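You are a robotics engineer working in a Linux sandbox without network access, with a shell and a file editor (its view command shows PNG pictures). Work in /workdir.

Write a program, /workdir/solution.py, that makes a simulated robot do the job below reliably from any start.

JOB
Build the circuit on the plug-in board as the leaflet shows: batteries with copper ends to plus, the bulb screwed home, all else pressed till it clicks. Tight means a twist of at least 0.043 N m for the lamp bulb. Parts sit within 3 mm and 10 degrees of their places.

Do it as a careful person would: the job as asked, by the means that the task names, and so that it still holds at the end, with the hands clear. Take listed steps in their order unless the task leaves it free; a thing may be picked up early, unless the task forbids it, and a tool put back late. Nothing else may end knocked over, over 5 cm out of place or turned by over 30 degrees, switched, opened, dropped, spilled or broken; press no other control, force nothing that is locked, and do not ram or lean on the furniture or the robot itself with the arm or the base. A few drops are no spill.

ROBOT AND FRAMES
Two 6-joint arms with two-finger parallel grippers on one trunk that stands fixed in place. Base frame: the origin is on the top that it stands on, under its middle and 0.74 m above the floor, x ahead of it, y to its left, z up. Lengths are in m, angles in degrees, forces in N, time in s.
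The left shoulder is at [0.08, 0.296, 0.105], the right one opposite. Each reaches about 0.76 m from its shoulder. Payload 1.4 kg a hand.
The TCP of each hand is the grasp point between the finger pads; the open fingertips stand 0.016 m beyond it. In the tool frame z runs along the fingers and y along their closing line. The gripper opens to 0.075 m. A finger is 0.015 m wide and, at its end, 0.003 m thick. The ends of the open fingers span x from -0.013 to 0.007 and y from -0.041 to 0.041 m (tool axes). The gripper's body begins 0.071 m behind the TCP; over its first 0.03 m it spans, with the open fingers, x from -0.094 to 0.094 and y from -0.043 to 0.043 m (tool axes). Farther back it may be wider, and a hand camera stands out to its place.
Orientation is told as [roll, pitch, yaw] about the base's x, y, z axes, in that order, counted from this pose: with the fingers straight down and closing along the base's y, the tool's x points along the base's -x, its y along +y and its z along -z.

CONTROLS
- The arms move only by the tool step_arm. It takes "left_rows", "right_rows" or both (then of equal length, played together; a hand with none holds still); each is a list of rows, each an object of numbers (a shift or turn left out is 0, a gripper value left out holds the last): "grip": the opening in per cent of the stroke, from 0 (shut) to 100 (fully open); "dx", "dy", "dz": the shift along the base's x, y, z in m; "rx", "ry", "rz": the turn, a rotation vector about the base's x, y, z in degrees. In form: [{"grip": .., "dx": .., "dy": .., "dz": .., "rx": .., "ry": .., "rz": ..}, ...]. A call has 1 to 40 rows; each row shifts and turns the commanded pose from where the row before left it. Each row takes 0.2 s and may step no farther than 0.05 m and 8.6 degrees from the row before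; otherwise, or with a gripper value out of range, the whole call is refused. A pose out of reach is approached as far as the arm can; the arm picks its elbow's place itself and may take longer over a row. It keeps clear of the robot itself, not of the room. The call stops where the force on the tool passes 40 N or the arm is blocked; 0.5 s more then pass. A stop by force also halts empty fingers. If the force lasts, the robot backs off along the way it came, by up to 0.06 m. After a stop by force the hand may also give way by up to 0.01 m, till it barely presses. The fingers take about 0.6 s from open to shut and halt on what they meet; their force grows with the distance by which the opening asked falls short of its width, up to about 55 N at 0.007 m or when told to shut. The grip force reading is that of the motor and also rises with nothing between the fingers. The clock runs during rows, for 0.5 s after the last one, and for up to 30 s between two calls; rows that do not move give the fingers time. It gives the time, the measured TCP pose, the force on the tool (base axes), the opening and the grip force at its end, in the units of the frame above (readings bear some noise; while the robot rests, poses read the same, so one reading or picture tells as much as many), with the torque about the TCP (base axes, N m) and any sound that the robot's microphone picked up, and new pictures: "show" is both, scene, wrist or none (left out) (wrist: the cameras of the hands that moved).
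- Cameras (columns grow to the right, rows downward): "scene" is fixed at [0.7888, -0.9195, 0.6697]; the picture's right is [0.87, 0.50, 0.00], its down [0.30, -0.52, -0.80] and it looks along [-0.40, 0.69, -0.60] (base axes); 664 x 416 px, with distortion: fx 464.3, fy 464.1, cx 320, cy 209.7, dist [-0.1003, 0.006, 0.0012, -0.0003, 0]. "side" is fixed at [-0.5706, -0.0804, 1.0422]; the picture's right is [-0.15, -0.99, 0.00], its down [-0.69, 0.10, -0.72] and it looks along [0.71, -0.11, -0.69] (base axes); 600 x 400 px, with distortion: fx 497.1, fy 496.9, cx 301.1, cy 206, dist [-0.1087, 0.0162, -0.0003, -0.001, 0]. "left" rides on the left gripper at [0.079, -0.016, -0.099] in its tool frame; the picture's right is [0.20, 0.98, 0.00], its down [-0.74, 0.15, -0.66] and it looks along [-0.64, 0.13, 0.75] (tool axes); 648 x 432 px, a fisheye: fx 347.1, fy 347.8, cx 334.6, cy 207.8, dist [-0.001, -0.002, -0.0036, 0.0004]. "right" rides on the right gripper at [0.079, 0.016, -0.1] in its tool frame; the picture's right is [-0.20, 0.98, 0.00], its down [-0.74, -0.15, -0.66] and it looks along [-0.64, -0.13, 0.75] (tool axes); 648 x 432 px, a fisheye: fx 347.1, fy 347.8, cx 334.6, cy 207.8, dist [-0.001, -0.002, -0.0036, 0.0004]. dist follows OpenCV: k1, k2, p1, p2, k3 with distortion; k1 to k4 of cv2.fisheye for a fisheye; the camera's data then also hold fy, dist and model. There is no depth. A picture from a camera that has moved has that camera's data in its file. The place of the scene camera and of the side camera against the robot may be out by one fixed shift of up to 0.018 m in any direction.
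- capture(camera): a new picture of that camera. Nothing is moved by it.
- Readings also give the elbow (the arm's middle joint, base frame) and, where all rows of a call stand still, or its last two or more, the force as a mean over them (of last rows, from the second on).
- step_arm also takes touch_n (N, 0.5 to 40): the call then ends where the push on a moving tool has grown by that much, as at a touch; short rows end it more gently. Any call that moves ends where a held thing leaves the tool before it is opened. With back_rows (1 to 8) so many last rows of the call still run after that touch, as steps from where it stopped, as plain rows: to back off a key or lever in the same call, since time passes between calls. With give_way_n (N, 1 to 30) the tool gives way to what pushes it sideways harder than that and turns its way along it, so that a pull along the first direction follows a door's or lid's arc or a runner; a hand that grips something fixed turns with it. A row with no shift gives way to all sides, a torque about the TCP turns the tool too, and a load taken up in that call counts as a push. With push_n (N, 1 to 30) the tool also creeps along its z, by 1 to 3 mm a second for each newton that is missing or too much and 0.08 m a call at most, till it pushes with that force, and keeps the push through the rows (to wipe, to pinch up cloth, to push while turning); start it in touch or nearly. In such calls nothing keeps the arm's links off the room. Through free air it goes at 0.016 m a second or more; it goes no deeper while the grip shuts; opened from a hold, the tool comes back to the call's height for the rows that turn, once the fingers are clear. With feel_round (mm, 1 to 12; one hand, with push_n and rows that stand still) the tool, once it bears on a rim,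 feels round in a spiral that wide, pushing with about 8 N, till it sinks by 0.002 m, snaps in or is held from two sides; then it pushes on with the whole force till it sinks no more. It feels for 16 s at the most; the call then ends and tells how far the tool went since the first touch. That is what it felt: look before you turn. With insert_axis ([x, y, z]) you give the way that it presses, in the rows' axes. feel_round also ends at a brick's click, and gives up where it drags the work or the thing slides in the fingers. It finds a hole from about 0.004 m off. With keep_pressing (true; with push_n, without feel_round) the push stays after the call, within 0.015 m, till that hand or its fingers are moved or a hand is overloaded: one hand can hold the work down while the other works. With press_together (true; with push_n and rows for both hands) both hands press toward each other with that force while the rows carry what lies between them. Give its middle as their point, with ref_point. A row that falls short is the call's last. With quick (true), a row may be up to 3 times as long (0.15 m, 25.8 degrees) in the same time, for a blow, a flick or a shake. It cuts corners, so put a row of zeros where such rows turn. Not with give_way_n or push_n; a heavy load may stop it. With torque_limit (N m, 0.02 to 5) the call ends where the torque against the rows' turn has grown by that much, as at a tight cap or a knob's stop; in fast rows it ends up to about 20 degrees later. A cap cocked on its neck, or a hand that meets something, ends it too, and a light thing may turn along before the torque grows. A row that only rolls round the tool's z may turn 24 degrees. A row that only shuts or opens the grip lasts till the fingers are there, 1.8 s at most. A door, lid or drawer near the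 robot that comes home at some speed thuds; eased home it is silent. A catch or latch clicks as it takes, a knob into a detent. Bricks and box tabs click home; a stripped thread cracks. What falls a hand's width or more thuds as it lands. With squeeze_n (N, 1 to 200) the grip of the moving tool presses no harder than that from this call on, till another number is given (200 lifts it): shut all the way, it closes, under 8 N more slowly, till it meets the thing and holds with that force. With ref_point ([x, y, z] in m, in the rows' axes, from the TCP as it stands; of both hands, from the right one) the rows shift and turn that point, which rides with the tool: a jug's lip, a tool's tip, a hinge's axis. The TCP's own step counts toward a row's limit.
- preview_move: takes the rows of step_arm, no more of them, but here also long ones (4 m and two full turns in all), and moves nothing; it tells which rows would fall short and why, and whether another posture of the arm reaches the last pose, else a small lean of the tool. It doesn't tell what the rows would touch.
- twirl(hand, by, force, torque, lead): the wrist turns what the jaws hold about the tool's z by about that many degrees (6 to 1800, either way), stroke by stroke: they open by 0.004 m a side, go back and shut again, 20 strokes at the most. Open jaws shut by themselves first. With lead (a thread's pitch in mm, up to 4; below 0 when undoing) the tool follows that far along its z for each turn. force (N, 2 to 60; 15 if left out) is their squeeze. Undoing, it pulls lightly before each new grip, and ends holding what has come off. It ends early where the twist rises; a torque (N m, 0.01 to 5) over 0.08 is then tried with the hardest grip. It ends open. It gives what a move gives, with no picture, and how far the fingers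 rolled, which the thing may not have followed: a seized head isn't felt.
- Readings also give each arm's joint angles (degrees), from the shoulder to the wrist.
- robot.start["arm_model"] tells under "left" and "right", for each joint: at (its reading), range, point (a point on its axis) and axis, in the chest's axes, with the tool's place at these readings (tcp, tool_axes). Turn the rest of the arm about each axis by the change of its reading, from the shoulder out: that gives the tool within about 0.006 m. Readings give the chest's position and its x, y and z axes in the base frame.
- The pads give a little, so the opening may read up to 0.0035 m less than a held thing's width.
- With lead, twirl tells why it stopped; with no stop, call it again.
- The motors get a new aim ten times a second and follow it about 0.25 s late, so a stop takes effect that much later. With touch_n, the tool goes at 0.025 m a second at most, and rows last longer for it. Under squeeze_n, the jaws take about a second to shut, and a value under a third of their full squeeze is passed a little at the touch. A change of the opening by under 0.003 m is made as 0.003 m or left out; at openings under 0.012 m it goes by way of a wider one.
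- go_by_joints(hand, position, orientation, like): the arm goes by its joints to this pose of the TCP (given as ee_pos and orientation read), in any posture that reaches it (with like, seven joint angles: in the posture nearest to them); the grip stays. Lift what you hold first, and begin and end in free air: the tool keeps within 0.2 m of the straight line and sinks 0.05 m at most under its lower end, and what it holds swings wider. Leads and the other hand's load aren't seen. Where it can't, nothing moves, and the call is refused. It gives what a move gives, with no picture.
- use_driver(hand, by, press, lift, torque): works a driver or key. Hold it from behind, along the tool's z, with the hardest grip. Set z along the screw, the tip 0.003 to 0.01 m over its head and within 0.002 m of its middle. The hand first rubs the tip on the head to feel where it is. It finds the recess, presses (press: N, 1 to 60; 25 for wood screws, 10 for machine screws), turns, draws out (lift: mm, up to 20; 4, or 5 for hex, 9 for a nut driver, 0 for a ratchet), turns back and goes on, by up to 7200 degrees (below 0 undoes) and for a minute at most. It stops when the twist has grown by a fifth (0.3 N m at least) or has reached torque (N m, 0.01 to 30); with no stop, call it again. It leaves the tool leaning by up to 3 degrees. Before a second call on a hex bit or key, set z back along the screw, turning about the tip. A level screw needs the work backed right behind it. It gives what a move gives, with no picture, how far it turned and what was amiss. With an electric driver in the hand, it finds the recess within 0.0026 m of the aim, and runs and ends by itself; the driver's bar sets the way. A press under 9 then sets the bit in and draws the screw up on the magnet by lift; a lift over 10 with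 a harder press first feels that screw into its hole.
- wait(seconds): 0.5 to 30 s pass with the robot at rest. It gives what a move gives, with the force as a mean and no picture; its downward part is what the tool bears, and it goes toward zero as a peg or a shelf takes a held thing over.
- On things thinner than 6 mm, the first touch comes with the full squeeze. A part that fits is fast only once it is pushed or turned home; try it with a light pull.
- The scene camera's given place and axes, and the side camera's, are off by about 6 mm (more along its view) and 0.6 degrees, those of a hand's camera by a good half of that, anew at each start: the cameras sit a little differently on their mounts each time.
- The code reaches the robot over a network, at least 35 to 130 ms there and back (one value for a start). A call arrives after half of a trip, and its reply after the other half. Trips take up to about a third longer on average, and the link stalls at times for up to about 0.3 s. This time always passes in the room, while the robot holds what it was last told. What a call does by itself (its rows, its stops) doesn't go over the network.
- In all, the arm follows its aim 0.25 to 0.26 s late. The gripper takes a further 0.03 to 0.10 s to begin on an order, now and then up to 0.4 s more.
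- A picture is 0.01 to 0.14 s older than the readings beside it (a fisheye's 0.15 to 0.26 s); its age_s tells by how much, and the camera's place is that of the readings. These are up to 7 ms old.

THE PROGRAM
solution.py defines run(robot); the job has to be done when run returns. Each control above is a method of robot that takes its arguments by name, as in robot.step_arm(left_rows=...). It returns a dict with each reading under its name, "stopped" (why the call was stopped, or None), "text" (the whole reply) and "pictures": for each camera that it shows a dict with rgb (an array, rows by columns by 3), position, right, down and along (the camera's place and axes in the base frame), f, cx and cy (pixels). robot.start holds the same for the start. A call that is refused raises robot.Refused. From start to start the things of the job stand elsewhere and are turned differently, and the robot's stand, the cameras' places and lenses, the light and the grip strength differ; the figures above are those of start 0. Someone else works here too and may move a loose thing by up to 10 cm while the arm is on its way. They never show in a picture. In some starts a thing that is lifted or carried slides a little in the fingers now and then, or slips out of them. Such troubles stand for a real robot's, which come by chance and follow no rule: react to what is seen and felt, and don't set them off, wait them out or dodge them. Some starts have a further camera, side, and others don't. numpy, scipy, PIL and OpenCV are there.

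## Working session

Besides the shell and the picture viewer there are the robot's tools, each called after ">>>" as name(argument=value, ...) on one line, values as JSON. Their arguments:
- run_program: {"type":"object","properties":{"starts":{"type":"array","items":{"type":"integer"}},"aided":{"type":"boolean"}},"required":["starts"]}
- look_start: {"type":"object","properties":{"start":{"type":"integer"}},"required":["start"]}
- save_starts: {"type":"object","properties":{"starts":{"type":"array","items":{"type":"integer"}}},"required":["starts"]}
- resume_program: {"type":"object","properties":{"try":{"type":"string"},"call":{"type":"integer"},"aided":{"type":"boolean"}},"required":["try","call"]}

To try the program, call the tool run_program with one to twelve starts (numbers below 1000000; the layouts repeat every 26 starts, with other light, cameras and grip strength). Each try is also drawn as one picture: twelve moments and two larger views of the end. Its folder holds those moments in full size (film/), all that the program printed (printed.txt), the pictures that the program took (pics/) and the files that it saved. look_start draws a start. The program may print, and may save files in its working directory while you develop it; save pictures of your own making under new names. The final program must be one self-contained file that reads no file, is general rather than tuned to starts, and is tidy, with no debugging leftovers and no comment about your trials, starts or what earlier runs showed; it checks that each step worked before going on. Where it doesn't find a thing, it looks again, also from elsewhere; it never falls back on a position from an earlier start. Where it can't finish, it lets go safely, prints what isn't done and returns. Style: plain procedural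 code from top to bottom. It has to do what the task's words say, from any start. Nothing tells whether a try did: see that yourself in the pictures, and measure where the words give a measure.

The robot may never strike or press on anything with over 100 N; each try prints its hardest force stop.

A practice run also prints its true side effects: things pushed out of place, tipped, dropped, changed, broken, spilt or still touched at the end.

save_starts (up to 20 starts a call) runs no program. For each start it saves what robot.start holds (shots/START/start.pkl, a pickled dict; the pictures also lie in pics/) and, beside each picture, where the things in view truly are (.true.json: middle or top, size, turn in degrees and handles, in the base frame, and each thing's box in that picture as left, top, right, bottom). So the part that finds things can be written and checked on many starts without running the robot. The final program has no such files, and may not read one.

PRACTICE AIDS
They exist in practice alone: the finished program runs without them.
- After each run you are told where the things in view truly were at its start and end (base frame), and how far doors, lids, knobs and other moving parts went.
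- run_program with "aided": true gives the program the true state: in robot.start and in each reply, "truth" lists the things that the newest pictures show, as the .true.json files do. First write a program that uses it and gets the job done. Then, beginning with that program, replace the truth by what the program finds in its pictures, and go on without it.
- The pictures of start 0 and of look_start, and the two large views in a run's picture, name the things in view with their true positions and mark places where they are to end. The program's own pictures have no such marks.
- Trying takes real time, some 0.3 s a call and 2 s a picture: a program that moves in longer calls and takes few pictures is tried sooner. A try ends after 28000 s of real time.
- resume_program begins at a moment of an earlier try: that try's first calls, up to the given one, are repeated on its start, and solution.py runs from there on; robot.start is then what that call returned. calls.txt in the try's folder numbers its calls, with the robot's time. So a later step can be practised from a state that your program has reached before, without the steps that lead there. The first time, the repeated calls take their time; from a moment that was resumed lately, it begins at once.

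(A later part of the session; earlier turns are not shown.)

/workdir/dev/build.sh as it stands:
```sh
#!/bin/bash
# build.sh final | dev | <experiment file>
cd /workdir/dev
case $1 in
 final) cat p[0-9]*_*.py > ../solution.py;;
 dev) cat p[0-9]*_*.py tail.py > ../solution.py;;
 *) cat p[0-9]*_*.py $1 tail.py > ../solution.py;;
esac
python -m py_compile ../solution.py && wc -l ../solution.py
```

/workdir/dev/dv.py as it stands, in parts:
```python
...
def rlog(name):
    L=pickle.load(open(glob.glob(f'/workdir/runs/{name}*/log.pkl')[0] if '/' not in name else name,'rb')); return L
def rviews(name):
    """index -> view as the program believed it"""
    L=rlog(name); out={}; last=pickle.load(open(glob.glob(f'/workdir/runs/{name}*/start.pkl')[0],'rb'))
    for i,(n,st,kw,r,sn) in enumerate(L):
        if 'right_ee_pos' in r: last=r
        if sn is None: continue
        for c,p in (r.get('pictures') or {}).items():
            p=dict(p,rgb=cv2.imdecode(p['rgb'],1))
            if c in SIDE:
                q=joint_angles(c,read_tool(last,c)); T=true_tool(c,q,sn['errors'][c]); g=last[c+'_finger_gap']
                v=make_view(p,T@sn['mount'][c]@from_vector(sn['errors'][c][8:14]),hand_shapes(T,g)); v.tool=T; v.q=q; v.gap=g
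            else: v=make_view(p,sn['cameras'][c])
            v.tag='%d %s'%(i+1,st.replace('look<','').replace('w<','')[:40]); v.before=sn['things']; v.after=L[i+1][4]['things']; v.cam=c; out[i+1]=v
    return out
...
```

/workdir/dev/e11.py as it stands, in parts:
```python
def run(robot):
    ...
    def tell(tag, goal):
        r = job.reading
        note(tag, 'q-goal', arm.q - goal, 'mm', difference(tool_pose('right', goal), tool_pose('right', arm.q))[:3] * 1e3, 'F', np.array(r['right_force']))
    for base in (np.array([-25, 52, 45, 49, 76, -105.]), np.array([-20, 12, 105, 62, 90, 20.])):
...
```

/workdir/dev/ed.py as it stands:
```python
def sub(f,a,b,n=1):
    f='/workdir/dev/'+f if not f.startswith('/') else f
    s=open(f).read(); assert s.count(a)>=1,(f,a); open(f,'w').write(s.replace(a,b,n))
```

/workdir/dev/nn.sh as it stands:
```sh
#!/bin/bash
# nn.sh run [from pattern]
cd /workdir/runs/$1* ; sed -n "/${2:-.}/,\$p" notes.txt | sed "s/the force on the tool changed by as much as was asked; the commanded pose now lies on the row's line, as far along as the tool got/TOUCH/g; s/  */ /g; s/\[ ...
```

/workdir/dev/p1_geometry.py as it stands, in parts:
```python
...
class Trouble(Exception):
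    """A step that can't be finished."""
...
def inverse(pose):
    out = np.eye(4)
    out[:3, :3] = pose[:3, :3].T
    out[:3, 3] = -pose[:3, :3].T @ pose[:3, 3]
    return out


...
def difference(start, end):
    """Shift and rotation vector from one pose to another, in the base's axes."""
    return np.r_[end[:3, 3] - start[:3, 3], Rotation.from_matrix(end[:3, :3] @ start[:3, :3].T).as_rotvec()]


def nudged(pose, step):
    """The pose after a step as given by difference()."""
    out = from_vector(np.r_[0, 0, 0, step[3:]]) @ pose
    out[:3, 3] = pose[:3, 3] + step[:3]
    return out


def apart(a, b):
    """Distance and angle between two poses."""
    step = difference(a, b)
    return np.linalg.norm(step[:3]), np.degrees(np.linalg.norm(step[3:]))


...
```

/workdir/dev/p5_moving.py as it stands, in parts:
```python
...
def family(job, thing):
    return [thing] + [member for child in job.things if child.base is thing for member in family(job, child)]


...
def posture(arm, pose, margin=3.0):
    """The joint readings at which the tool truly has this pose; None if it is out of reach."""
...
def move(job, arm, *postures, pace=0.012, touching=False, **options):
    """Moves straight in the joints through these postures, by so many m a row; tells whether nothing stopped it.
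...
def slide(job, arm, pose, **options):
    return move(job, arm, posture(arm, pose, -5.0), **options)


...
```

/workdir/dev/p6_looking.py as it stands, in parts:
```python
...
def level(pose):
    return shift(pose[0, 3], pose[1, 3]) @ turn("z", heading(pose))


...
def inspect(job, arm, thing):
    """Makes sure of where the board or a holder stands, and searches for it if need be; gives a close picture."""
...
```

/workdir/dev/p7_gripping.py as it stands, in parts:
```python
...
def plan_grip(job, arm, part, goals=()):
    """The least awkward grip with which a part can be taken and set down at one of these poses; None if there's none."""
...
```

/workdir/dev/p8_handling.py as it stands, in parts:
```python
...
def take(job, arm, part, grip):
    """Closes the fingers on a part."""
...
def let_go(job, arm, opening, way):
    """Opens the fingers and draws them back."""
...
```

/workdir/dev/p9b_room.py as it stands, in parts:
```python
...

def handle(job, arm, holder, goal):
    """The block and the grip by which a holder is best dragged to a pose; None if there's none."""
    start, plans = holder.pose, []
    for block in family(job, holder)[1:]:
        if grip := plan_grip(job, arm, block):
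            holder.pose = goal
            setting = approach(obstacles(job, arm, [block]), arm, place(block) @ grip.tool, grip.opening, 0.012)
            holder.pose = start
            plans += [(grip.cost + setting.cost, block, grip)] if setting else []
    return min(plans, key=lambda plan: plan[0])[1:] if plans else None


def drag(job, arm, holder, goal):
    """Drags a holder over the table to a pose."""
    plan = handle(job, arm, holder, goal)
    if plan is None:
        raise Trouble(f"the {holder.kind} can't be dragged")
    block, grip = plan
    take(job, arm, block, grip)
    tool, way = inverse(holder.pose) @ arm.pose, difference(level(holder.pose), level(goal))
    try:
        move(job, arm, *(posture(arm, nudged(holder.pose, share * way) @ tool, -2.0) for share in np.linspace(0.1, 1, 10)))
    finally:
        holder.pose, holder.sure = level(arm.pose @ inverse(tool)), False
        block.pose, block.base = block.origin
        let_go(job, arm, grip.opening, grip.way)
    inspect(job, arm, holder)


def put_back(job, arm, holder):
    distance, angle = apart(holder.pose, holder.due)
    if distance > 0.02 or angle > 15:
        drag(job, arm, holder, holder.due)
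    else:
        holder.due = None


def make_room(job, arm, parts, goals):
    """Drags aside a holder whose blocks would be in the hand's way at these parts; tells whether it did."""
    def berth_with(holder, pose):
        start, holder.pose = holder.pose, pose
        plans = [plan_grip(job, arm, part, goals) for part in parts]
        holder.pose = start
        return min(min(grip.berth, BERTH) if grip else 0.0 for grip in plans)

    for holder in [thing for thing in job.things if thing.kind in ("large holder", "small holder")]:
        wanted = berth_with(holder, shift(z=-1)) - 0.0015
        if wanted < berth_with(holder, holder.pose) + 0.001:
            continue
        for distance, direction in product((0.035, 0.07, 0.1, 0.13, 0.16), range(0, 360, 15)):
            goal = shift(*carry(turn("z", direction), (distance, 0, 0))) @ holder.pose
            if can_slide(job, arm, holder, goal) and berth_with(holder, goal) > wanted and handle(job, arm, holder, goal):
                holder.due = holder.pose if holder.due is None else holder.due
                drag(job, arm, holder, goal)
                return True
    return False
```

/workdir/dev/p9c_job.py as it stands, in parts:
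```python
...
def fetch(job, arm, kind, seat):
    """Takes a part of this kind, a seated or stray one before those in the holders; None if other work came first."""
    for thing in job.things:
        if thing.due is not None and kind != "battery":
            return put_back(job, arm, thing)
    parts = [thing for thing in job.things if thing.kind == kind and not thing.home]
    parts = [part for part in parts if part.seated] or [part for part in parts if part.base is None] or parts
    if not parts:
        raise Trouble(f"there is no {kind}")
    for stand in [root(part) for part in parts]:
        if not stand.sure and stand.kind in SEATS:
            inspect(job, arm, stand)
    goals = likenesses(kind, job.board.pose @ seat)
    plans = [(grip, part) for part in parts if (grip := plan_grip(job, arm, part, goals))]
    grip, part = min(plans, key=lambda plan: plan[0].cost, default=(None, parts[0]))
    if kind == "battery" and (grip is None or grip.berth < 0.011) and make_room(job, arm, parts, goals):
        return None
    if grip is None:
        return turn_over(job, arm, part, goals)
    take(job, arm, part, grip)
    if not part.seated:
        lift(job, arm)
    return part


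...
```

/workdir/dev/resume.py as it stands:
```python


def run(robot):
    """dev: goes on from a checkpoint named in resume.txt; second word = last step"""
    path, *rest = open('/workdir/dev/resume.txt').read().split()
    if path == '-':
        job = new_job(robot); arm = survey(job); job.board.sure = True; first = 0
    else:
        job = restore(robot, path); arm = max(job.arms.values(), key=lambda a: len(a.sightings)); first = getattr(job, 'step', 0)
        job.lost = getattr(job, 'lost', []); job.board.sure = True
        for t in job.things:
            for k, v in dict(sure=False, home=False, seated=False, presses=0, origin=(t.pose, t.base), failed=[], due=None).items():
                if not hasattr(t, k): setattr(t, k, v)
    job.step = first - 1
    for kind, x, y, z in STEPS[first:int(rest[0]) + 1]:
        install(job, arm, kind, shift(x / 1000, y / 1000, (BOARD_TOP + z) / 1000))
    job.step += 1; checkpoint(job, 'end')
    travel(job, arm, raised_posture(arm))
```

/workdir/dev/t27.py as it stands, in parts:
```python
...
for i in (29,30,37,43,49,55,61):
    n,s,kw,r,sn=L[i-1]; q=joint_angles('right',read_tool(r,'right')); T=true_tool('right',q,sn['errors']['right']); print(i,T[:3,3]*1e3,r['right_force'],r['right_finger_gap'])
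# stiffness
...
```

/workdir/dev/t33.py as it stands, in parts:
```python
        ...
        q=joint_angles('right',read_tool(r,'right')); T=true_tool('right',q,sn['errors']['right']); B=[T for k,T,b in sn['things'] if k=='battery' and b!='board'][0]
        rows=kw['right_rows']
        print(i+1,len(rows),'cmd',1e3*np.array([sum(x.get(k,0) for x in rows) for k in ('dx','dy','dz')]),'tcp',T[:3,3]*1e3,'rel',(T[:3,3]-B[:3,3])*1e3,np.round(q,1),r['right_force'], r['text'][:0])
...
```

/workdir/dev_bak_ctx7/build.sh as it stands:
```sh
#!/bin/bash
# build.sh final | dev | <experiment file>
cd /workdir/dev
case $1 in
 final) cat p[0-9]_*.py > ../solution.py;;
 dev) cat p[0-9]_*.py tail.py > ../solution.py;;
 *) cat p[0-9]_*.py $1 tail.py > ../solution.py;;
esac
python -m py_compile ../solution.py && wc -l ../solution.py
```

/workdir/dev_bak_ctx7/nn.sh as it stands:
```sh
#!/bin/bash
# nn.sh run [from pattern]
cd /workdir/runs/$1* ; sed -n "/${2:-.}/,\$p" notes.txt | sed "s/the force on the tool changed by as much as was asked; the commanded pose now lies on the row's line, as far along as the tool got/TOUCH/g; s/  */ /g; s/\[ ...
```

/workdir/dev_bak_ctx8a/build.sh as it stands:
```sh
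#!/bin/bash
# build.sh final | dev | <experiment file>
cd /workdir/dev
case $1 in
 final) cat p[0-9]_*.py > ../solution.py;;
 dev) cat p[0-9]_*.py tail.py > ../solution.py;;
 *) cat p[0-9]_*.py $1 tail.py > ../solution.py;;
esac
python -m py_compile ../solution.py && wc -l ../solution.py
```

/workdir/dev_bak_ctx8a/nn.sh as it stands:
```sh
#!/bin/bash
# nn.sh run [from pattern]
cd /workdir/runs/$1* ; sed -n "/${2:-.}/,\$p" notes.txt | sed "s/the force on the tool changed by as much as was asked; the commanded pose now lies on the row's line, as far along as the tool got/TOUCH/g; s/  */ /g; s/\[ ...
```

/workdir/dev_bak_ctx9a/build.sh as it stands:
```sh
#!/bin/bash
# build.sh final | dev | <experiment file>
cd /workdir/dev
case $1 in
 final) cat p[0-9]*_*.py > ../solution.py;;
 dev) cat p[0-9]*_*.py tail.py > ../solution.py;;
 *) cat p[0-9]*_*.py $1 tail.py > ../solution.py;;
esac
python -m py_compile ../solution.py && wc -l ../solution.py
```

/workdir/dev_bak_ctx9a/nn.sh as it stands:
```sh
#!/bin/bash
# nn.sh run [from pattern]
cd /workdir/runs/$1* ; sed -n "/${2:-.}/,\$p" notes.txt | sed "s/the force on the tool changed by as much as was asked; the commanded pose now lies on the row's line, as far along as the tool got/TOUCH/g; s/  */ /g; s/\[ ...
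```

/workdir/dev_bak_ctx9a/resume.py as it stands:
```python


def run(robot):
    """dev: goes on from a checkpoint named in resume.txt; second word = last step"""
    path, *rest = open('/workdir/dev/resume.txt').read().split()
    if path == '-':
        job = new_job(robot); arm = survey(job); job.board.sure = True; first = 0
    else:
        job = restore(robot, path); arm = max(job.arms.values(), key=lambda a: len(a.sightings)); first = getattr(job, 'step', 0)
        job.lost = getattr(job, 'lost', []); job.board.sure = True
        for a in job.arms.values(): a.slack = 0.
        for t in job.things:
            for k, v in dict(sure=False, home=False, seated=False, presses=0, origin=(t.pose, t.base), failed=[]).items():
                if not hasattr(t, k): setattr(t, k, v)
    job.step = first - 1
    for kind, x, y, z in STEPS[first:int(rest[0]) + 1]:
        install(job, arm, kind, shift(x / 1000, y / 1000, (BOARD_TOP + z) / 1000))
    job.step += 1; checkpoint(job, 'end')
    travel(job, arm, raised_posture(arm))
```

```bash
cd /workdir/dev && cat > t54.py <<'EOF'
from dv import *
import sys
L=rlog(sys.argv[1]); np.set_printoptions(precision=1)
for a in sys.argv[2:]:
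  lo,hi=map(int,a.split('-'))
  for i in range(lo-1,hi):
    n,st,kw,r,sn=L[i]
    if 'right_ee_pos' in r:
        rows=kw.get('right_rows',[]); d=np.array([sum(x.get(k,0) for x in rows) for k in ('dx','dy','dz','rx','ry','rz')])*[1e3,1e3,1e3,1,1,1]
        print(i+1,st.replace('w<','')[:28],'cmd',d,'pos',np.array(r['right_ee_pos'])*1e3,np.array(r['right_orientation']),'F',np.array(r['right_force']),'gap %.1f'%(r['right_finger_gap']*1e3),r['stopped'] or '')
EOF
python t54.py 030_start317 38-41 84-87 96-99; ./nn.sh 030_start317 "^113 " 150 | tail -n +4 | grep -v refit_part | head -40
```

```text
38 play<take<drag<make_room<fet cmd [0. 0. 0. 0. 0. 0.] pos [ 511.9 -382.8   47.7] [  0.9 -10.  -15.9] F [ 1.6 -0.2  1.5] gap 21.1 
39 play<move<drag<make_room<fet cmd [-90.2 -92.5   0.2  -0.1  -0.2  -0.1] pos [ 435.5 -465.8   49.6] [  3.5 -12.3 -15.6] F [6.1 0.3 1.4] gap 21.1 
40 play<open_to<let_go<drag<mak cmd [0. 0. 0. 0. 0. 0.] pos [ 429.3 -471.4   48.8] [  1.8 -11.2 -15.5] F [1.7 0.9 1. ] gap 38.2 
41 play<move<let_go<drag<make_r cmd [-6.  2. 36.  0.  0. -0.] pos [ 416.1 -470.9   78.9] [  1.6  -9.6 -15.9] F [ 0.4  0.6 -0.1] gap 38.1 
84 play<take<drag<make_room<fet cmd [0. 0. 0. 0. 0. 0.] pos [ 457.1 -384.6   47.2] [  0.6   0.8 -15.7] F [ 1.4 -0.3  0.2] gap 21.1 
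85 play<move<drag<make_room<fet cmd [11.2 30.2 -0.   0.   0.1  0.4] pos [ 463.8 -367.9   51.9] [ -1.5   0.3 -15.8] F [-3.1 -1.9 -0.6] gap 21.1 
86 play<open_to<let_go<drag<mak cmd [0. 0. 0. 0. 0. 0.] pos [ 465.6 -360.7   51.6] [  0.    0.3 -15.3] F [-2.5 -1.2  0.7] gap 38.2 
87 play<move<let_go<drag<make_r cmd [-0.5  0.2 36.   0.   0.  -0. ] pos [ 467.3 -355.7   85.6] [  0.4   0.  -15.2] F [ 0.7  0.  -0.7] gap 38.1 
96 play<take<drag<make_room<fet cmd [0. 0. 0. 0. 0. 0.] pos [ 439.  -447.7   46.4] [  0.6  -3.7 -19.1] F [1.5 0.3 0.1] gap 21.1 
97 play<move<drag<make_room<fet cmd [-32.5  -9.6  -0.1  -0.    0.   -0.2] pos [ 426.4 -453.6   47.9] [  2.7  -7.2 -19.6] F [5.  0.5 2. ] gap 21.1 
98 play<open_to<let_go<drag<mak cmd [0. 0. 0. 0. 0. 0.] pos [ 411.4 -455.4   45.6] [  1.3  -4.2 -19.7] F [ 3.5 -0.4  1.2] gap 38.1 
99 play<move<let_go<drag<make_r cmd [-2.8  1.4 36.   0.   0.   0. ] pos [ 405.1 -454.2   76.4] [  1.3  -2.9 -19.5] F [ 0.4  0.5 -0.9] gap 38.1 
113 t237 advance False
116 t244 detect battery holder wrist [728.82 -430.69 -1.7 ] -27.53 share 0.63 258 col 0.74
116 t244 follow battery holder [1.86 5.42 0.63 0.31 0.26 0.29] 0.65 257 0.74 z -1.78
118 t246 detect battery holder wrist None
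118 t246 follow battery holder [2.62 0.1 -0.54 0.3 1.57 0.32] 0.57 359 0.58 z -2.3
120 t250 take battery gap 13.0 miss [-1.26 -0. 0.81 -0. -0.38 -0. ]
123 t255 detect board wrist None
123 t255 follow board [0.2 0.6 -0.3 0. 0.04 0.06] 0.61 1795 0.77 z -0.02
125 t258 detect board wrist None
125 t258 follow board [1.1 -0.15 -0.19 -0.03 -0.05 -0.15] 0.57 1767 0.66 z -0.21
128 t263 move insert z 49.37 sl 50.95 n 2 F [-0.5 0.4 0.9] T [0.03 -0.01 0.02]
128 t263 insert battery slant 50.95 [1.19 -0.02 5.38 -0.04 -0.4 -0.13] F [-0.5 0.4 0.9]
132 t267 detect board wrist None
132 t267 follow board [-0.58 -0.33 0.19 -0.09 0.09 -0.03] 0.56 1874 0.71 z -0.02
132 t267 advance False
135 t272 follow board [1.3 0.88 -0.11 0.05 -0.1 0.06] 0.83 1263 0.88 z -0.14
137 t274 follow board [-0.21 -0.26 -0.3 0.01 -0.01 -0.02] 0.82 1401 0.83 z -0.43
139 t277 take battery gap 13.0 miss [-0.3 0. 1.19 0. -0.09 0. ]
140 t277 ! play<move<w<press_home {'heard': 'snap'}
140 t278 move press_home z 39.25 sl 0.78 n 1 F [-1.1 0.5 11.7] T [-0.08 -0.04 -0.01]
141 t280 press_home battery True [-0.25 -0.68 -1.8 ] turn [-0.05 0.22 0.1 ] F [0.8 1.1 -0.5]
144 t282 follow board [0.16 0.02 0.42 -0. -0. -0. ] 0.81 1392 0.83 z -0.01
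144 t282 advance True
144 t282 install battery DONE
144 t282 checkpoint step2
144 t282 drag Trouble: the large holder can't be dragged
144 t282 advance Trouble: the large holder can't be dragged
144 t282 drag Trouble: the large holder can't be dragged
144 t282 advance Trouble: the large holder can't be dragged
144 t282 drag Trouble: the large holder can't be dragged
144 t282 advance Trouble: the large holder can't be dragged
144 t282 drag Trouble: the large holder can't be dragged
144 t282 advance Trouble: the large holder can't be dragged
144 t282 drag Trouble: the large holder can't be dragged
144 t282 advance Trouble: the large holder can't be dragged
144 t282 install Trouble: the large holder can't be dragged
```

```bash
cd /workdir/dev && python - <<'EOF'
from ed import sub
f='p9b_room.py'
s=open(f).read()
a=s.index('def handle'); b=s.index('def put_back')
s=s[:a]+'''def handle(job, arm, holder, goal):
    """The grip and the block by which a holder is best dragged to a pose; None if there's none."""
    plans = [(grip, block) for block in family(job, holder)[1:]
             if (grip := plan_grip(job, arm, block, [goal @ block.pose]))]
    return min(plans, key=lambda plan: plan[0].cost, default=None)


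def drag(job, arm, holder, goal):
    """Drags a holder over the table to a pose, aiming past it by as much as the soft arm trails."""
    plan = handle(job, arm, holder, goal)
    if plan is None:
        raise Trouble(f"the {holder.kind} can't be dragged")
    grip, block = plan
    take(job, arm, block, grip)
    tool, aim = inverse(holder.pose) @ arm.pose, arm.pose
    try:
        for _ in range(4):
            way = difference(arm.pose, goal @ tool) * (1, 1, 0, 0, 0, 1)
            postures = [posture(arm, nudged(aim, share * way), -2.0) for share in np.linspace(0.2, 1, 5)]
            if np.linalg.norm(way[:2]) < 0.004 or apart(aim, arm.pose)[0] > 0.05 or postures[-1] is None:
                break
            move(job, arm, *postures, touching=True)
            aim = nudged(aim, way)
        slide(job, arm, arm.pose)
    finally:
        holder.pose, holder.sure = level(arm.pose @ inverse(tool)), False
        block.pose, block.base = block.origin
        let_go(job, arm, grip.opening, grip.way)
    inspect(job, arm, holder)


'''+s[b:]
open(f,'w').write(s)
sub(f,"if wanted < berth_with(holder, holder.pose) + 0.001:","if wanted < berth_with(holder, holder.pose) + 0.003:")
sub('p9c_job.py',"grip.berth < 0.011","grip.berth < 0.01")
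EOF
echo "030_start317/cp_step0.pkl 2" > resume.txt; ./build.sh resume.py
```

```text
1943 ../solution.py
```

>>> resume_program(try="030_start317", call=28)

```text
start 317: the program ran to its end; ended at 320 s after 160 calls; force stops 0; side effects: none; picture: runs/031_start317/film.png
truly, at the start (base frame, m): circuit board middle [0.406, -0.165, 0.02], turned -50.0 degrees; battery middle [0.714, -0.446, 0.023], turned -27.0 degrees; battery middle [0.734, -0.407, 0.023], turned -27.0 degrees; switch block middle [0.587, -0.402, 0.035], turned -14.0 degrees; link block middle [0.124, -0.155, 0.03], turned -38.0 degrees; lamp block middle [0.51, -0.383, 0.036], turned -14.0 degrees; motor block middle [0.096, -0.076, 0.048], turned -38.0 degrees; link block middle [0.529, -0.305, 0.03], turned -14.0 degrees; link block middle [0.607, -0.325, 0.03], turned -14.0 degrees; buzzer block middle [0.179, -0.084, 0.035], turned -38.0 degrees; lamp bulb middle [0.204, 0.066, 0.03], turned -79.0 degrees; toy propeller middle [0.258, 0.072, 0.023], turned -79.0 degrees; bulb holder middle [0.24, 0.073, 0.011], turned -79.0 degrees; leaflet middle [0.637, -0.069, 0.133], turned -41.0 degrees; small block holder middle [0.124, -0.098, 0.013], turned -38.0 degrees
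truly, at the end (base frame, m): circuit board middle [0.406, -0.165, 0.02], turned -50.0 degrees; battery middle [0.45, -0.11, 0.034], turned -51.0 degrees; battery middle [0.41, -0.063, 0.033], turned -49.0 degrees; switch block middle [0.502, -0.172, 0.031], turned -50.0 degrees; link block middle [0.124, -0.155, 0.03], turned -38.0 degrees; lamp block middle [0.5, -0.388, 0.036], turned -18.0 degrees; motor block middle [0.096, -0.076, 0.048], turned -38.0 degrees; link block middle [0.526, -0.312, 0.03], turned -17.0 degrees; link block middle [0.601, -0.337, 0.03], turned -19.0 degrees; buzzer block middle [0.179, -0.084, 0.035], turned -38.0 degrees; lamp bulb middle [0.204, 0.066, 0.03], turned -79.0 degrees; toy propeller middle [0.258, 0.072, 0.023], turned -79.0 degrees
the battery needs another grip; trying again
calls 161 pics 41 real 432 cpu 72
```

```bash
cd /workdir/dev && ./nn.sh 031_start317 . 150 | grep -E "drag|Trouble|take|install|plan_grip|press_home"
```

```text
7 t66 take Trouble: the battery needs another grip
7 t66 advance Trouble: the battery needs another grip
15 t106 take lamp gap 21.1 miss [-0.49 0. -0.84 0. 0.21 0. ]
22 t118 drag large holder wanted [-91.92 -91.92 0. 0. 0. 0. ] off [7.83 3.72 -0.39 -0.25 0.07 0.25]
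30 t131 take battery gap 12.8 miss [1.64 0. 1.07 0. -0.1 -0. ]
77 t200 take battery gap 13.1 miss [-0.36 -0. 0.9 0. -0.49 0. ]
78 t200 ! play<move<w<press_home {'heard': 'snap'}
78 t201 move press_home z 40.95 sl 0.97 n 1 F [2. 0.5 14.6] T [0.05 0.01 0.07]
79 t203 press_home battery True [-0.07 0.38 -0.13] turn [0.06 -0.08 -0.1 ] F [1.3 1.1 2.5]
82 t206 install battery DONE
89 t219 take battery gap 13.0 miss [-1.06 0. 0.07 -0. 0.04 0. ]
108 t248 take battery gap 13.1 miss [0.65 0. 3.98 0. 0.18 0. ]
109 t248 ! play<move<w<press_home {'heard': 'snap'}
109 t250 move press_home z 37.12 sl 0.73 n 1 F [1. 1.1 11.2] T [-0.04 0. -0.01]
110 t251 press_home battery True [0.07 -1.3 -1.07] turn [-0.15 0.65 -0.08] F [2.6 2.8 0.8]
113 t254 install battery DONE
120 t263 take link gap 21.0 miss [0.66 0. -0.69 0. -0.38 0. ]
127 t275 drag large holder wanted [84.1 88.2 0.39 0.25 -0.07 -0.25] off [-8.01 -8.93 -0.26 -0.05 0.03 -4.01]
134 t283 take switch gap 21.1 miss [-2. 0. -1.09 0. -0.01 0. ]
153 t309 take switch gap 21.0 miss [-1.4 -0. -2.09 0. 0.18 0. ]
154 t310 move press_home z 42.33 sl 0.45 n 1 F [0.1 0.4 13.5] T [-0.01 0.02 0.02]
155 t310 ! play<move<w<press_home {'heard': 'snap'}
155 t311 move press_home z 40.01 sl 0.72 n 1 F [-1.3 1.3 21.3] T [-0.22 -0.04 -0.07]
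156 t313 press_home switch True [-0.21 -0.08 0.27] turn [0.16 0.13 -0.1 ] F [3.6 1.8 -0.2]
159 t316 install switch DONE
```

```bash
cd /workdir/dev && ./nn.sh 031_start317 . 150 | awk '$1>=22 && $1<=108' | grep -v -E "detect|learn"
```

```text
22 t118 follow large holder [1.29 0.28 -0.16 -0.46 0.63 -0.07] 0.81 601 0.84 z -0.16
22 t118 drag large holder wanted [-91.92 -91.92 0. 0. 0. 0. ] off [7.83 3.72 -0.39 -0.25 0.07 0.25]
22 t118 advance False
25 t124 follow battery holder [-5.22 3.45 0.5 -0.07 0.42 0.1 ] 0.63 343 0.67 z -1.99
25 t124 refit_part battery [-1.44 0.77 0.6 -0.04 -0.06 0.81] 0.59 123 0.72
27 t127 follow battery holder [4.19 -0.02 0.08 -0.2 1. -0.84] 0.56 421 0.47 z -1.94
27 t127 refit_part battery [-0.7 0.44 -1.58 -0.01 -0.03 1.79] 0.39 89 0.33
30 t131 take battery gap 12.8 miss [1.64 0. 1.07 0. -0.1 -0. ]
33 t136 follow board [-1.19 -2.01 1.41 -0.32 -0.12 0.18] 0.65 1584 0.86 z 0.63
33 t136 refit_part battery F [0.59 0.49 0.19 0. -0.02 0. ] 0.62 63 0.95
35 t138 follow board [0.67 -0.08 -0.47 0.06 -0.02 -0.05] 0.62 1746 0.87 z 0.15
35 t138 refit_part battery F [0.58 0.51 0.26 0. -0.01 0. ] 0.6 63 0.93
38 t144 move insert z 52.86 sl 50.2 n 2 F [2.7 4.3 5.3] T [0.13 0.18 -0.03]
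39 t144 follow board [0.36 0.16 -0.77 0.06 0.1 -0.03] 0.63 1729 0.82 z -0.61
39 t144 refit_part battery F [0.61 0.56 0.28 0. -0.01 0. ] 0.61 62 0.9
42 t148 follow board [-1.38 0.14 0.87 -0.08 -0.12 0.2 ] 0.62 1726 0.87 z 0.26
42 t148 refit_part battery F [0.04 0.04 -0.1 -0. -0. -0. ] 0.6 60 0.92
45 t153 move insert z 53.05 sl 50.55 n 2 F [-1. -0.7 2.8] T [0.12 0.02 0. ]
46 t153 follow board [0.95 -0.25 -0.63 -0.01 0.04 -0.21] 0.62 1728 0.83 z -0.37
46 t153 refit_part battery F [0.02 -0.01 -0.1 -0. 0. -0. ] 0.62 60 0.88
49 t158 follow board [0.11 0.26 0.55 0.07 0. 0.16] 0.63 1701 0.83 z 0.18
49 t158 refit_part battery F [0.06 0.02 -0.1 -0. -0. -0. ] 0.64 58 0.92
52 t163 move insert z 53.07 sl 50.23 n 2 F [0.4 2.3 2.6] T [0.03 0.13 -0.02]
53 t163 follow board [0.66 -0.27 -0.4 -0.04 0. -0.14] 0.63 1727 0.83 z -0.21
53 t163 refit_part battery F [0.04 -0. -0.14 -0. -0.01 -0. ] 0.55 58 0.89
56 t167 follow board [-1.9 0.14 0.34 -0.11 -0.04 0.18] 0.64 1657 0.87 z 0.13
56 t167 refit_part battery F [-0.05 -0.11 -0.33 -0. -0.01 -0. ] 0.63 63 0.95
59 t173 move insert z 52.83 sl 50.62 n 2 F [1.9 4. 4.6] T [0.08 0.18 -0.02]
60 t173 follow board [1.56 0.38 -0.71 0.15 0.05 -0.15] 0.62 1722 0.85 z -0.58
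60 t173 refit_part battery F [-0.08 0.16 -0.28 0. -0.01 0. ] 0.5 60 0.88
63 t177 follow board [0.05 -0.63 1.09 -0.06 -0.03 -0.05] 0.63 1713 0.85 z 0.51
63 t177 refit_part battery F [0.18 -0.15 -0.26 0. -0.03 0. ] 0.63 63 0.94
66 t183 move insert z 46.3 sl 50.26 n 2 F [-1.9 -1.4 1. ] T [-0.05 -0.02 -0.05]
66 t183 insert battery slant 50.26 [2.39 -0.06 5.51 0.34 -0.09 -0.2 ] F [-1.9 -1.4 1. ]
70 t187 follow board [-0.22 0.09 -0.25 0. 0.01 0.09] 0.62 1529 0.85 z 0.26
70 t187 refit_part battery [-0.19 -0.12 1.47 -0.05 -0.05 -0.36] 0.24 109 0.75
70 t187 advance False
73 t195 follow board [0.52 -0.24 -0.54 0.07 -0.05 -0.06] 0.89 1222 0.85 z -0.28
73 t195 refit_part battery [0.07 0.09 0.28 0. 0.01 -0.49] 0.44 96 0.84
75 t197 follow board [0.1 -0.05 -0.1 0.07 0.04 0.03] 0.89 1270 0.86 z -0.38
75 t197 refit_part battery [-0.09 0.03 0.36 0.02 0.02 -0.28] 0.49 109 0.69
77 t200 take battery gap 13.1 miss [-0.36 -0. 0.9 0. -0.49 0. ]
78 t200 ! play<move<w<press_home {'heard': 'snap'}
78 t201 move press_home z 40.95 sl 0.97 n 1 F [2. 0.5 14.6] T [0.05 0.01 0.07]
79 t203 press_home battery True [-0.07 0.38 -0.13] turn [0.06 -0.08 -0.1 ] F [1.3 1.1 2.5]
82 t206 follow board [-0.68 -0.07 0.22 -0.02 -0.04 0.07] 0.88 1267 0.86 z -0.16
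82 t206 refit_part battery [-0.81 -0.18 2.38 -0.06 -0.03 -0.28] 0.59 104 0.87
82 t206 advance True
82 t206 install battery DONE
82 t206 checkpoint step1
85 t214 follow battery holder [0.32 -2.12 -0.72 0.3 0.1 0.89] 0.74 237 0.6 z -2.65
85 t214 refit_part battery [-1.33 0.46 0.17 -0.02 -0.03 0.98] 0.52 42 0.49
87 t216 follow battery holder [1.01 -0.04 -0.22 0.26 -0.15 0.74] 0.66 306 0.56 z -2.89
87 t216 refit_part battery [-1.78 0.69 0.53 -0.01 -0.03 -0.63] 0.39 76 0.32
89 t219 take battery gap 13.0 miss [-1.06 0. 0.07 -0. 0.04 0. ]
92 t226 follow board [0.29 -0.35 0.98 -0.27 -0.02 -0.04] 0.63 1773 0.79 z 0.82
92 t226 refit_part battery F [0.7 1.07 0.37 0. -0.01 0. ] 0.84 31 0.9
94 t229 follow board [0.15 -0.29 -0.53 -0.01 0.1 -0.05] 0.57 1724 0.59 z 0.28
94 t229 refit_part battery F [0.65 0.98 0.36 0. -0.01 0. ] 0.76 25 0.92
97 t234 move insert z 49.29 sl 49.44 n 2 F [3.4 3.2 2.2] T [-0.07 0.09 0. ]
97 t234 insert battery slant 49.44 [-1.13 0.96 5.66 0.31 0.44 0.2 ] F [3.4 3.2 2.2]
101 t238 follow board [0.4 -0.16 0.14 -0.06 -0.01 -0.05] 0.57 1848 0.73 z 0.43
101 t238 refit_part battery [0.27 0.22 0.37 -0.12 -0.09 -0.15] 0.18 106 0.62
101 t238 advance False
104 t243 follow board [-0. 1.44 -1.22 0.14 0.14 0.07] 0.83 1266 0.79 z -0.79
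104 t243 refit_part battery [-0.18 -0.07 -0.82 0. -0. 0.22] 0.61 94 0.97
106 t245 follow board [0.58 0.44 0.74 0.17 -0.16 0.05] 0.83 1338 0.84 z -0.06
106 t245 refit_part battery [0.13 0.09 0.11 -0.05 -0.04 0.22] 0.61 106 0.98
108 t248 take battery gap 13.1 miss [0.65 0. 3.98 0. 0.18 0. ]
```

```bash
cd /workdir/dev && ./build.sh dev; rm -rf ../dev_bak_ctx10a; cp -r ../dev ../dev_bak_ctx10a
```

```text
1925 ../solution.py
```

>>> run_program(starts=[336,340,342,357,360])

```text
start 336: the program ran to its end; ended at 703 s after 435 calls; force stops 0; side effects: none; picture: runs/032_start336/film.png
truly, at the start (base frame, m): circuit board middle [0.369, -0.211, 0.02], turned -62.0 degrees; battery middle [0.703, -0.499, 0.023], turned -21.0 degrees; battery middle [0.719, -0.458, 0.023], turned -21.0 degrees; switch block middle [0.559, -0.423, 0.035], turned -41.0 degrees; link block middle [0.236, -0.06, 0.03], turned -43.0 degrees; lamp block middle [0.498, -0.37, 0.036], turned -41.0 degrees; motor block middle [0.216, 0.021, 0.048], turned -43.0 degrees; link block middle [0.551, -0.31, 0.03], turned -41.0 degrees; link block middle [0.611, -0.362, 0.03], turned -41.0 degrees; buzzer block middle [0.297, 0.005, 0.035], turned -43.0 degrees; lamp bulb middle [0.062, 0.082, 0.03], turned -43.0 degrees; toy propeller middle [0.103, 0.118, 0.023], turned -43.0 degrees; small block holder middle [0.241, -0.003, 0.013], turned -43.0 degrees; leaflet middle [0.616, -0.013, 0.133], turned -45.0 degrees; bulb holder middle [0.087, 0.108, 0.011], turned -43.0 degrees; large block holder middle [0.555, -0.366, 0.013], turned -41.0 degrees
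truly, at the end (base frame, m): circuit board middle [0.37, -0.212, 0.02], turned -62.0 degrees; battery middle [0.425, -0.168, 0.033], turned -62.0 degrees; battery middle [0.396, -0.113, 0.034], turned -62.0 degrees; switch block middle [0.463, -0.239, 0.031], turned -62.0 degrees; link block middle [0.368, -0.158, 0.026], turned -61.0 degrees; lamp block middle [0.413, -0.243, 0.032], turned -62.0 degrees; motor block middle [0.327, -0.18, 0.044], turned 118.0 degrees; link block middle [0.372, -0.265, 0.026], turned -62.0 degrees; link block middle [0.286, -0.202, 0.026], turned -62.0 degrees; buzzer block middle [0.331, -0.286, 0.031], turned 118.0 degrees; lamp bulb middle [0.413, -0.243, 0.065], turned -144.0 degrees; toy propeller middle [0.103, 0.118, 0.023], turned -43.0 degrees; large block holder middle [0.55, -0.374, 0.013], turned -44.0 degrees; leaflet middle [0.616, -0.013, 0.133], turned -45.0 degrees; small block holder middle [0.247, -0.001, 0.013], turned -47.0 degrees; battery holder middle [0.714, -0.481, 0.011], turned -21.0 degrees
the battery needs another grip; trying again
the battery has slid in the fingers; trying again
the bulb has slid in the fingers; trying again
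^^^^^^^^^^^^^
  File "<string>", line 6, in w
  File "solution.py", line 1804, in install
    if part := advance(job, arm, kind, seat):
               ~~~~~~~^^^^^^^^^^^^^^^^^^^^^^
  File "<string>", line 6, in w
  File "solution.py", line 1784, in advance
    part.home = screw_home(job, arm, part, seat)
                ~~~~~~~~~~^^^^^^^^^^^^^^^^^^^^^^
  File "<string>", line 6, in w
  File "solution.py", line 1505, in screw_home
    take(job, arm, bulb, turning_grip(job, arm, bulb))
    ~~~~^^^^^^^^^^^^^^^^^^^^^^^^^^^^^^^^^^^^^^^^^^^^^^
  File "<string>", line 6, in w
  File "solution.py", line 1329, in take
    if q is None or rooms(obstacles(job, arm, [part]), arm, q, grip.opening)[1] < min(grip.berth, BERTH) - 0.008:
                                                                                      ^^^^^^^^^^
AttributeError: 'types.SimpleNamespace' object has no attribute 'berth'

calls 436 pics 116 real 1037 cpu 122

start 340: the program ran to its end; ended at 544 s after 359 calls; force stops 0; side effects: none; picture: runs/032_start340/film.png
truly, at the start (base frame, m): circuit board middle [0.414, -0.184, 0.02], turned -50.0 degrees; battery middle [0.741, -0.447, 0.023], turned -33.0 degrees; battery middle [0.764, -0.41, 0.023], turned -33.0 degrees; switch block middle [0.541, -0.427, 0.035], turned -54.0 degrees; link block middle [0.136, -0.156, 0.03], turned -35.0 degrees; lamp block middle [0.493, -0.363, 0.036], turned -54.0 degrees; motor block middle [0.104, -0.079, 0.048], turned -35.0 degrees; link block middle [0.558, -0.315, 0.03], turned -54.0 degrees; link block middle [0.605, -0.38, 0.03], turned -54.0 degrees; buzzer block middle [0.187, -0.082, 0.035], turned -35.0 degrees; lamp bulb middle [0.146, 0.082, 0.03], turned -28.0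 degrees; toy propeller middle [0.175, 0.128, 0.023], turned -28.0 degrees; bulb holder middle [0.163, 0.114, 0.011], turned -28.0 degrees; leaflet middle [0.604, -0.029, 0.133], turned -40.0 degrees; small block holder middle [0.133, -0.099, 0.013], turned -35.0 degrees
truly, at the end (base frame, m): circuit board middle [0.415, -0.184, 0.02], turned -51.0 degrees; battery middle [0.421, -0.083, 0.034], turned -50.0 degrees; battery middle [0.46, -0.131, 0.034], turned -50.0 degrees; switch block middle [0.511, -0.193, 0.031], turned -51.0 degrees; link block middle [0.402, -0.133, 0.026], turned 129.0 degrees; lamp block middle [0.463, -0.207, 0.032], turned -51.0 degrees; motor block middle [0.367, -0.162, 0.044], turned -51.0 degrees; link block middle [0.428, -0.236, 0.026], turned -51.0 degrees; link block middle [0.331, -0.191, 0.026], turned -51.0 degrees; buzzer block middle [0.392, -0.265, 0.031], turned 129.0 degrees; lamp bulb middle [0.463, -0.207, 0.066], turned 154.0 degrees; toy propeller middle [0.175, 0.128, 0.023], turned -28.0 degrees; large block holder middle [0.549, -0.375, 0.013], turned -57.0 degrees; leaflet middle [0.604, -0.029, 0.133], turned -40.0 degrees; small block holder middle [0.133, -0.099, 0.013], turned -35.0 degrees; battery holder middle [0.754, -0.428, 0.011], turned -33.0 degrees
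^^^^^^^^^^^^^
  File "<string>", line 6, in w
  File "solution.py", line 1804, in install
    if part := advance(job, arm, kind, seat):
               ~~~~~~~^^^^^^^^^^^^^^^^^^^^^^
  File "<string>", line 6, in w
  File "solution.py", line 1784, in advance
    part.home = screw_home(job, arm, part, seat)
                ~~~~~~~~~~^^^^^^^^^^^^^^^^^^^^^^
  File "<string>", line 6, in w
  File "solution.py", line 1505, in screw_home
    take(job, arm, bulb, turning_grip(job, arm, bulb))
    ~~~~^^^^^^^^^^^^^^^^^^^^^^^^^^^^^^^^^^^^^^^^^^^^^^
  File "<string>", line 6, in w
  File "solution.py", line 1329, in take
    if q is None or rooms(obstacles(job, arm, [part]), arm, q, grip.opening)[1] < min(grip.berth, BERTH) - 0.008:
                                                                                      ^^^^^^^^^^
AttributeError: 'types.SimpleNamespace' object has no attribute 'berth'

calls 360 pics 97 real 780 cpu 86

start 342: the program ran to its end; ended at 502 s after 336 calls; force stops 0; side effects: none; picture: runs/032_start342/film.png
truly, at the start (base frame, m): circuit board middle [0.379, -0.212, 0.02], turned -41.0 degrees; battery middle [0.685, -0.45, 0.023], turned -14.0 degrees; battery middle [0.696, -0.407, 0.023], turned -14.0 degrees; switch block middle [0.499, -0.459, 0.035], turned -47.0 degrees; link block middle [0.219, -0.059, 0.03], turned -42.0 degrees; lamp block middle [0.445, -0.401, 0.036], turned -47.0 degrees; motor block middle [0.197, 0.021, 0.048], turned -42.0 degrees; link block middle [0.504, -0.346, 0.03], turned -47.0 degrees; link block middle [0.558, -0.405, 0.03], turned -47.0 degrees; buzzer block middle [0.279, 0.008, 0.035], turned -42.0 degrees; lamp bulb middle [0.053, 0.08, 0.03], turned -64.0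 degrees; toy propeller middle [0.103, 0.1, 0.023], turned -64.0 degrees; small block holder middle [0.223, -0.002, 0.013], turned -42.0 degrees; bulb holder middle [0.085, 0.096, 0.011], turned -64.0 degrees; large block holder middle [0.501, -0.403, 0.013], turned -47.0 degrees; leaflet middle [0.645, -0.1, 0.133], turned -36.0 degrees
truly, at the end (base frame, m): circuit board middle [0.379, -0.212, 0.02], turned -41.0 degrees; battery middle [0.415, -0.152, 0.033], turned -42.0 degrees; battery middle [0.368, -0.111, 0.033], turned -41.0 degrees; switch block middle [0.476, -0.204, 0.031], turned -41.0 degrees; link block middle [0.358, -0.163, 0.026], turned 139.0 degrees; lamp block middle [0.431, -0.226, 0.032], turned -41.0 degrees; motor block middle [0.328, -0.198, 0.044], turned 139.0 degrees; link block middle [0.401, -0.261, 0.026], turned -40.0 degrees; link block middle [0.298, -0.233, 0.026], turned -41.0 degrees; buzzer block middle [0.371, -0.296, 0.031], turned 140.0 degrees; lamp bulb middle [0.431, -0.226, 0.065], turned 173.0 degrees; toy propeller middle [0.103, 0.1, 0.023], turned -63.0 degrees; large block holder middle [0.503, -0.401, 0.013], turned -46.0 degrees; leaflet middle [0.645, -0.1, 0.133], turned -36.0 degrees; small block holder middle [0.223, -0.003, 0.013], turned -42.0 degrees; battery holder middle [0.689, -0.438, 0.011], turned -16.0 degrees
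the battery has slid in the fingers; trying again
the battery has slid in the fingers; trying again
^^^^^^^^^^^^^
  File "<string>", line 6, in w
  File "solution.py", line 1804, in install
    if part := advance(job, arm, kind, seat):
               ~~~~~~~^^^^^^^^^^^^^^^^^^^^^^
  File "<string>", line 6, in w
  File "solution.py", line 1784, in advance
    part.home = screw_home(job, arm, part, seat)
                ~~~~~~~~~~^^^^^^^^^^^^^^^^^^^^^^
  File "<string>", line 6, in w
  File "solution.py", line 1505, in screw_home
    take(job, arm, bulb, turning_grip(job, arm, bulb))
    ~~~~^^^^^^^^^^^^^^^^^^^^^^^^^^^^^^^^^^^^^^^^^^^^^^
  File "<string>", line 6, in w
  File "solution.py", line 1329, in take
    if q is None or rooms(obstacles(job, arm, [part]), arm, q, grip.opening)[1] < min(grip.berth, BERTH) - 0.008:
                                                                                      ^^^^^^^^^^
AttributeError: 'types.SimpleNamespace' object has no attribute 'berth'

calls 337 pics 95 real 716 cpu 54

start 357: the program ran to its end; ended at 152 s after 68 calls; force stops 0; side effects: none; picture: runs/032_start357/film.png
truly, at the start (base frame, m): circuit board middle [0.406, -0.166, 0.02], turned -28.0 degrees; battery middle [0.475, -0.46, 0.023], turned -27.0 degrees; battery middle [0.495, -0.421, 0.023], turned -27.0 degrees; switch block middle [0.605, -0.359, 0.035], turned -43.0 degrees; link block middle [0.195, -0.084, 0.03], turned -40.0 degrees; lamp block middle [0.546, -0.305, 0.036], turned -43.0 degrees; motor block middle [0.171, -0.004, 0.048], turned -40.0 degrees; link block middle [0.601, -0.246, 0.03], turned -43.0 degrees; link block middle [0.659, -0.3, 0.03], turned -43.0 degrees; buzzer block middle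 [0.254, -0.015, 0.035], turned -40.0 degrees; lamp bulb middle [0.155, 0.114, 0.03], turned -46.0 degrees; toy propeller middle [0.197, 0.148, 0.023], turned -46.0 degrees; battery holder middle [0.485, -0.442, 0.011], turned -27.0 degrees; large block holder middle [0.603, -0.302, 0.013], turned -43.0 degrees; bulb holder middle [0.181, 0.139, 0.011], turned -46.0 degrees; small block holder middle [0.198, -0.027, 0.013], turned -40.0 degrees
truly, at the end (base frame, m): circuit board middle [0.406, -0.166, 0.02], turned -28.0 degrees; battery middle [0.475, -0.46, 0.023], turned -27.0 degrees; battery middle [0.495, -0.421, 0.023], turned -27.0 degrees; switch block middle [0.605, -0.359, 0.035], turned -43.0 degrees; link block middle [0.195, -0.084, 0.03], turned -40.0 degrees; lamp block middle [0.546, -0.305, 0.036], turned -43.0 degrees; motor block middle [0.171, -0.004, 0.048], turned -40.0 degrees; link block middle [0.601, -0.246, 0.03], turned -43.0 degrees; link block middle [0.659, -0.3, 0.03], turned -43.0 degrees; buzzer block middle [0.254, -0.015, 0.035], turned -40.0 degrees; lamp bulb middle [0.155, 0.114, 0.03], turned -46.0 degrees; toy propeller middle [0.197, 0.148, 0.023], turned -46.0 degrees; bulb holder middle [0.181, 0.139, 0.011], turned -46.0 degrees; small block holder middle [0.198, -0.027, 0.013], turned -40.0 degrees
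Giving up: the battery holder can't be found.
Not done: battery at (-12, 69) mm, battery at (-74, 69) mm, switch at (68, 69) mm, lamp at (48, 23) mm, link at (-48, 23) mm, link at (48, -23) mm, motor at (-48, -23) mm, buzzer at (48, -69) mm, link at (-48, -69) mm, bulb at (48, 23) mm, propeller at (-48, -23) mm.
calls 69 pics 30 real 228 cpu 81

start 360: the program ran to its end; ended at 409 s after 280 calls; force stops 0; side effects: none; picture: runs/032_start360/film.png
truly, at the start (base frame, m): circuit board middle [0.348, 0.274, 0.02], turned -121.0 degrees; battery middle [0.09, -0.09, 0.023], turned -102.0 degrees; battery middle [0.133, -0.099, 0.023], turned -102.0 degrees; switch block middle [0.138, 0.073, 0.035], turned -138.0 degrees; link block middle [0.465, 0.471, 0.03], turned -149.0 degrees; lamp block middle [0.198, 0.127, 0.036], turned -138.0 degrees; motor block middle [0.549, 0.468, 0.048], turned -149.0 degrees; link block middle [0.251, 0.067, 0.03], turned -138.0 degrees; link block middle [0.192, 0.014, 0.03], turned -138.0 degrees; buzzer block middle [0.511, 0.394, 0.035], turned -149.0 degrees; lamp bulb middle [0.613, 0.602, 0.03], turned -156.0 degrees; toy propeller middle [0.631, 0.55, 0.023], turned -156.0 degrees; battery holder middle [0.11, -0.095, 0.011], turned -102.0 degrees; large block holder middle [0.195, 0.07, 0.013], turned -138.0 degrees; leaflet middle [0.551, 0.033, 0.133], turned -131.0 degrees; small block holder middle [0.519, 0.45, 0.013], turned -149.0 degrees
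truly, at the end (base frame, m): circuit board middle [0.347, 0.274, 0.02], turned -120.0 degrees; battery middle [0.445, 0.303, 0.034], turned -121.0 degrees; battery middle [0.413, 0.25, 0.033], turned -121.0 degrees; switch block middle [0.372, 0.18, 0.031], turned -121.0 degrees; link block middle [0.312, 0.35, 0.026], turned -121.0 degrees; lamp block middle [0.343, 0.221, 0.032], turned 59.0 degrees; motor block middle [0.352, 0.327, 0.044], turned -121.0 degrees; link block middle [0.303, 0.244, 0.026], turned 59.0 degrees; link block middle [0.392, 0.304, 0.026], turned 59.0 degrees; buzzer block middle [0.264, 0.268, 0.031], turned -121.0 degrees; lamp bulb middle [0.343, 0.221, 0.065], turned 79.0 degrees; toy propeller middle [0.629, 0.551, 0.023], turned -154.0 degrees; large block holder middle [0.195, 0.07, 0.013], turned -138.0 degrees; leaflet middle [0.551, 0.033, 0.133], turned -131.0 degrees; small block holder middle [0.518, 0.45, 0.013], turned -150.0 degrees; battery holder middle [0.113, -0.095, 0.011], turned -103.0 degrees
^^^^^^^^^^^^^
  File "<string>", line 6, in w
  File "solution.py", line 1804, in install
    if part := advance(job, arm, kind, seat):
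               ~~~~~~~^^^^^^^^^^^^^^^^^^^^^^
  File "<string>", line 6, in w
  File "solution.py", line 1784, in advance
    part.home = screw_home(job, arm, part, seat)
                ~~~~~~~~~~^^^^^^^^^^^^^^^^^^^^^^
  File "<string>", line 6, in w
  File "solution.py", line 1505, in screw_home
    take(job, arm, bulb, turning_grip(job, arm, bulb))
    ~~~~^^^^^^^^^^^^^^^^^^^^^^^^^^^^^^^^^^^^^^^^^^^^^^
  File "<string>", line 6, in w
  File "solution.py", line 1329, in take
    if q is None or rooms(obstacles(job, arm, [part]), arm, q, grip.opening)[1] < min(grip.berth, BERTH) - 0.008:
                                                                                      ^^^^^^^^^^
AttributeError: 'types.SimpleNamespace' object has no attribute 'berth'

calls 281 pics 81 real 577 cpu 37
```

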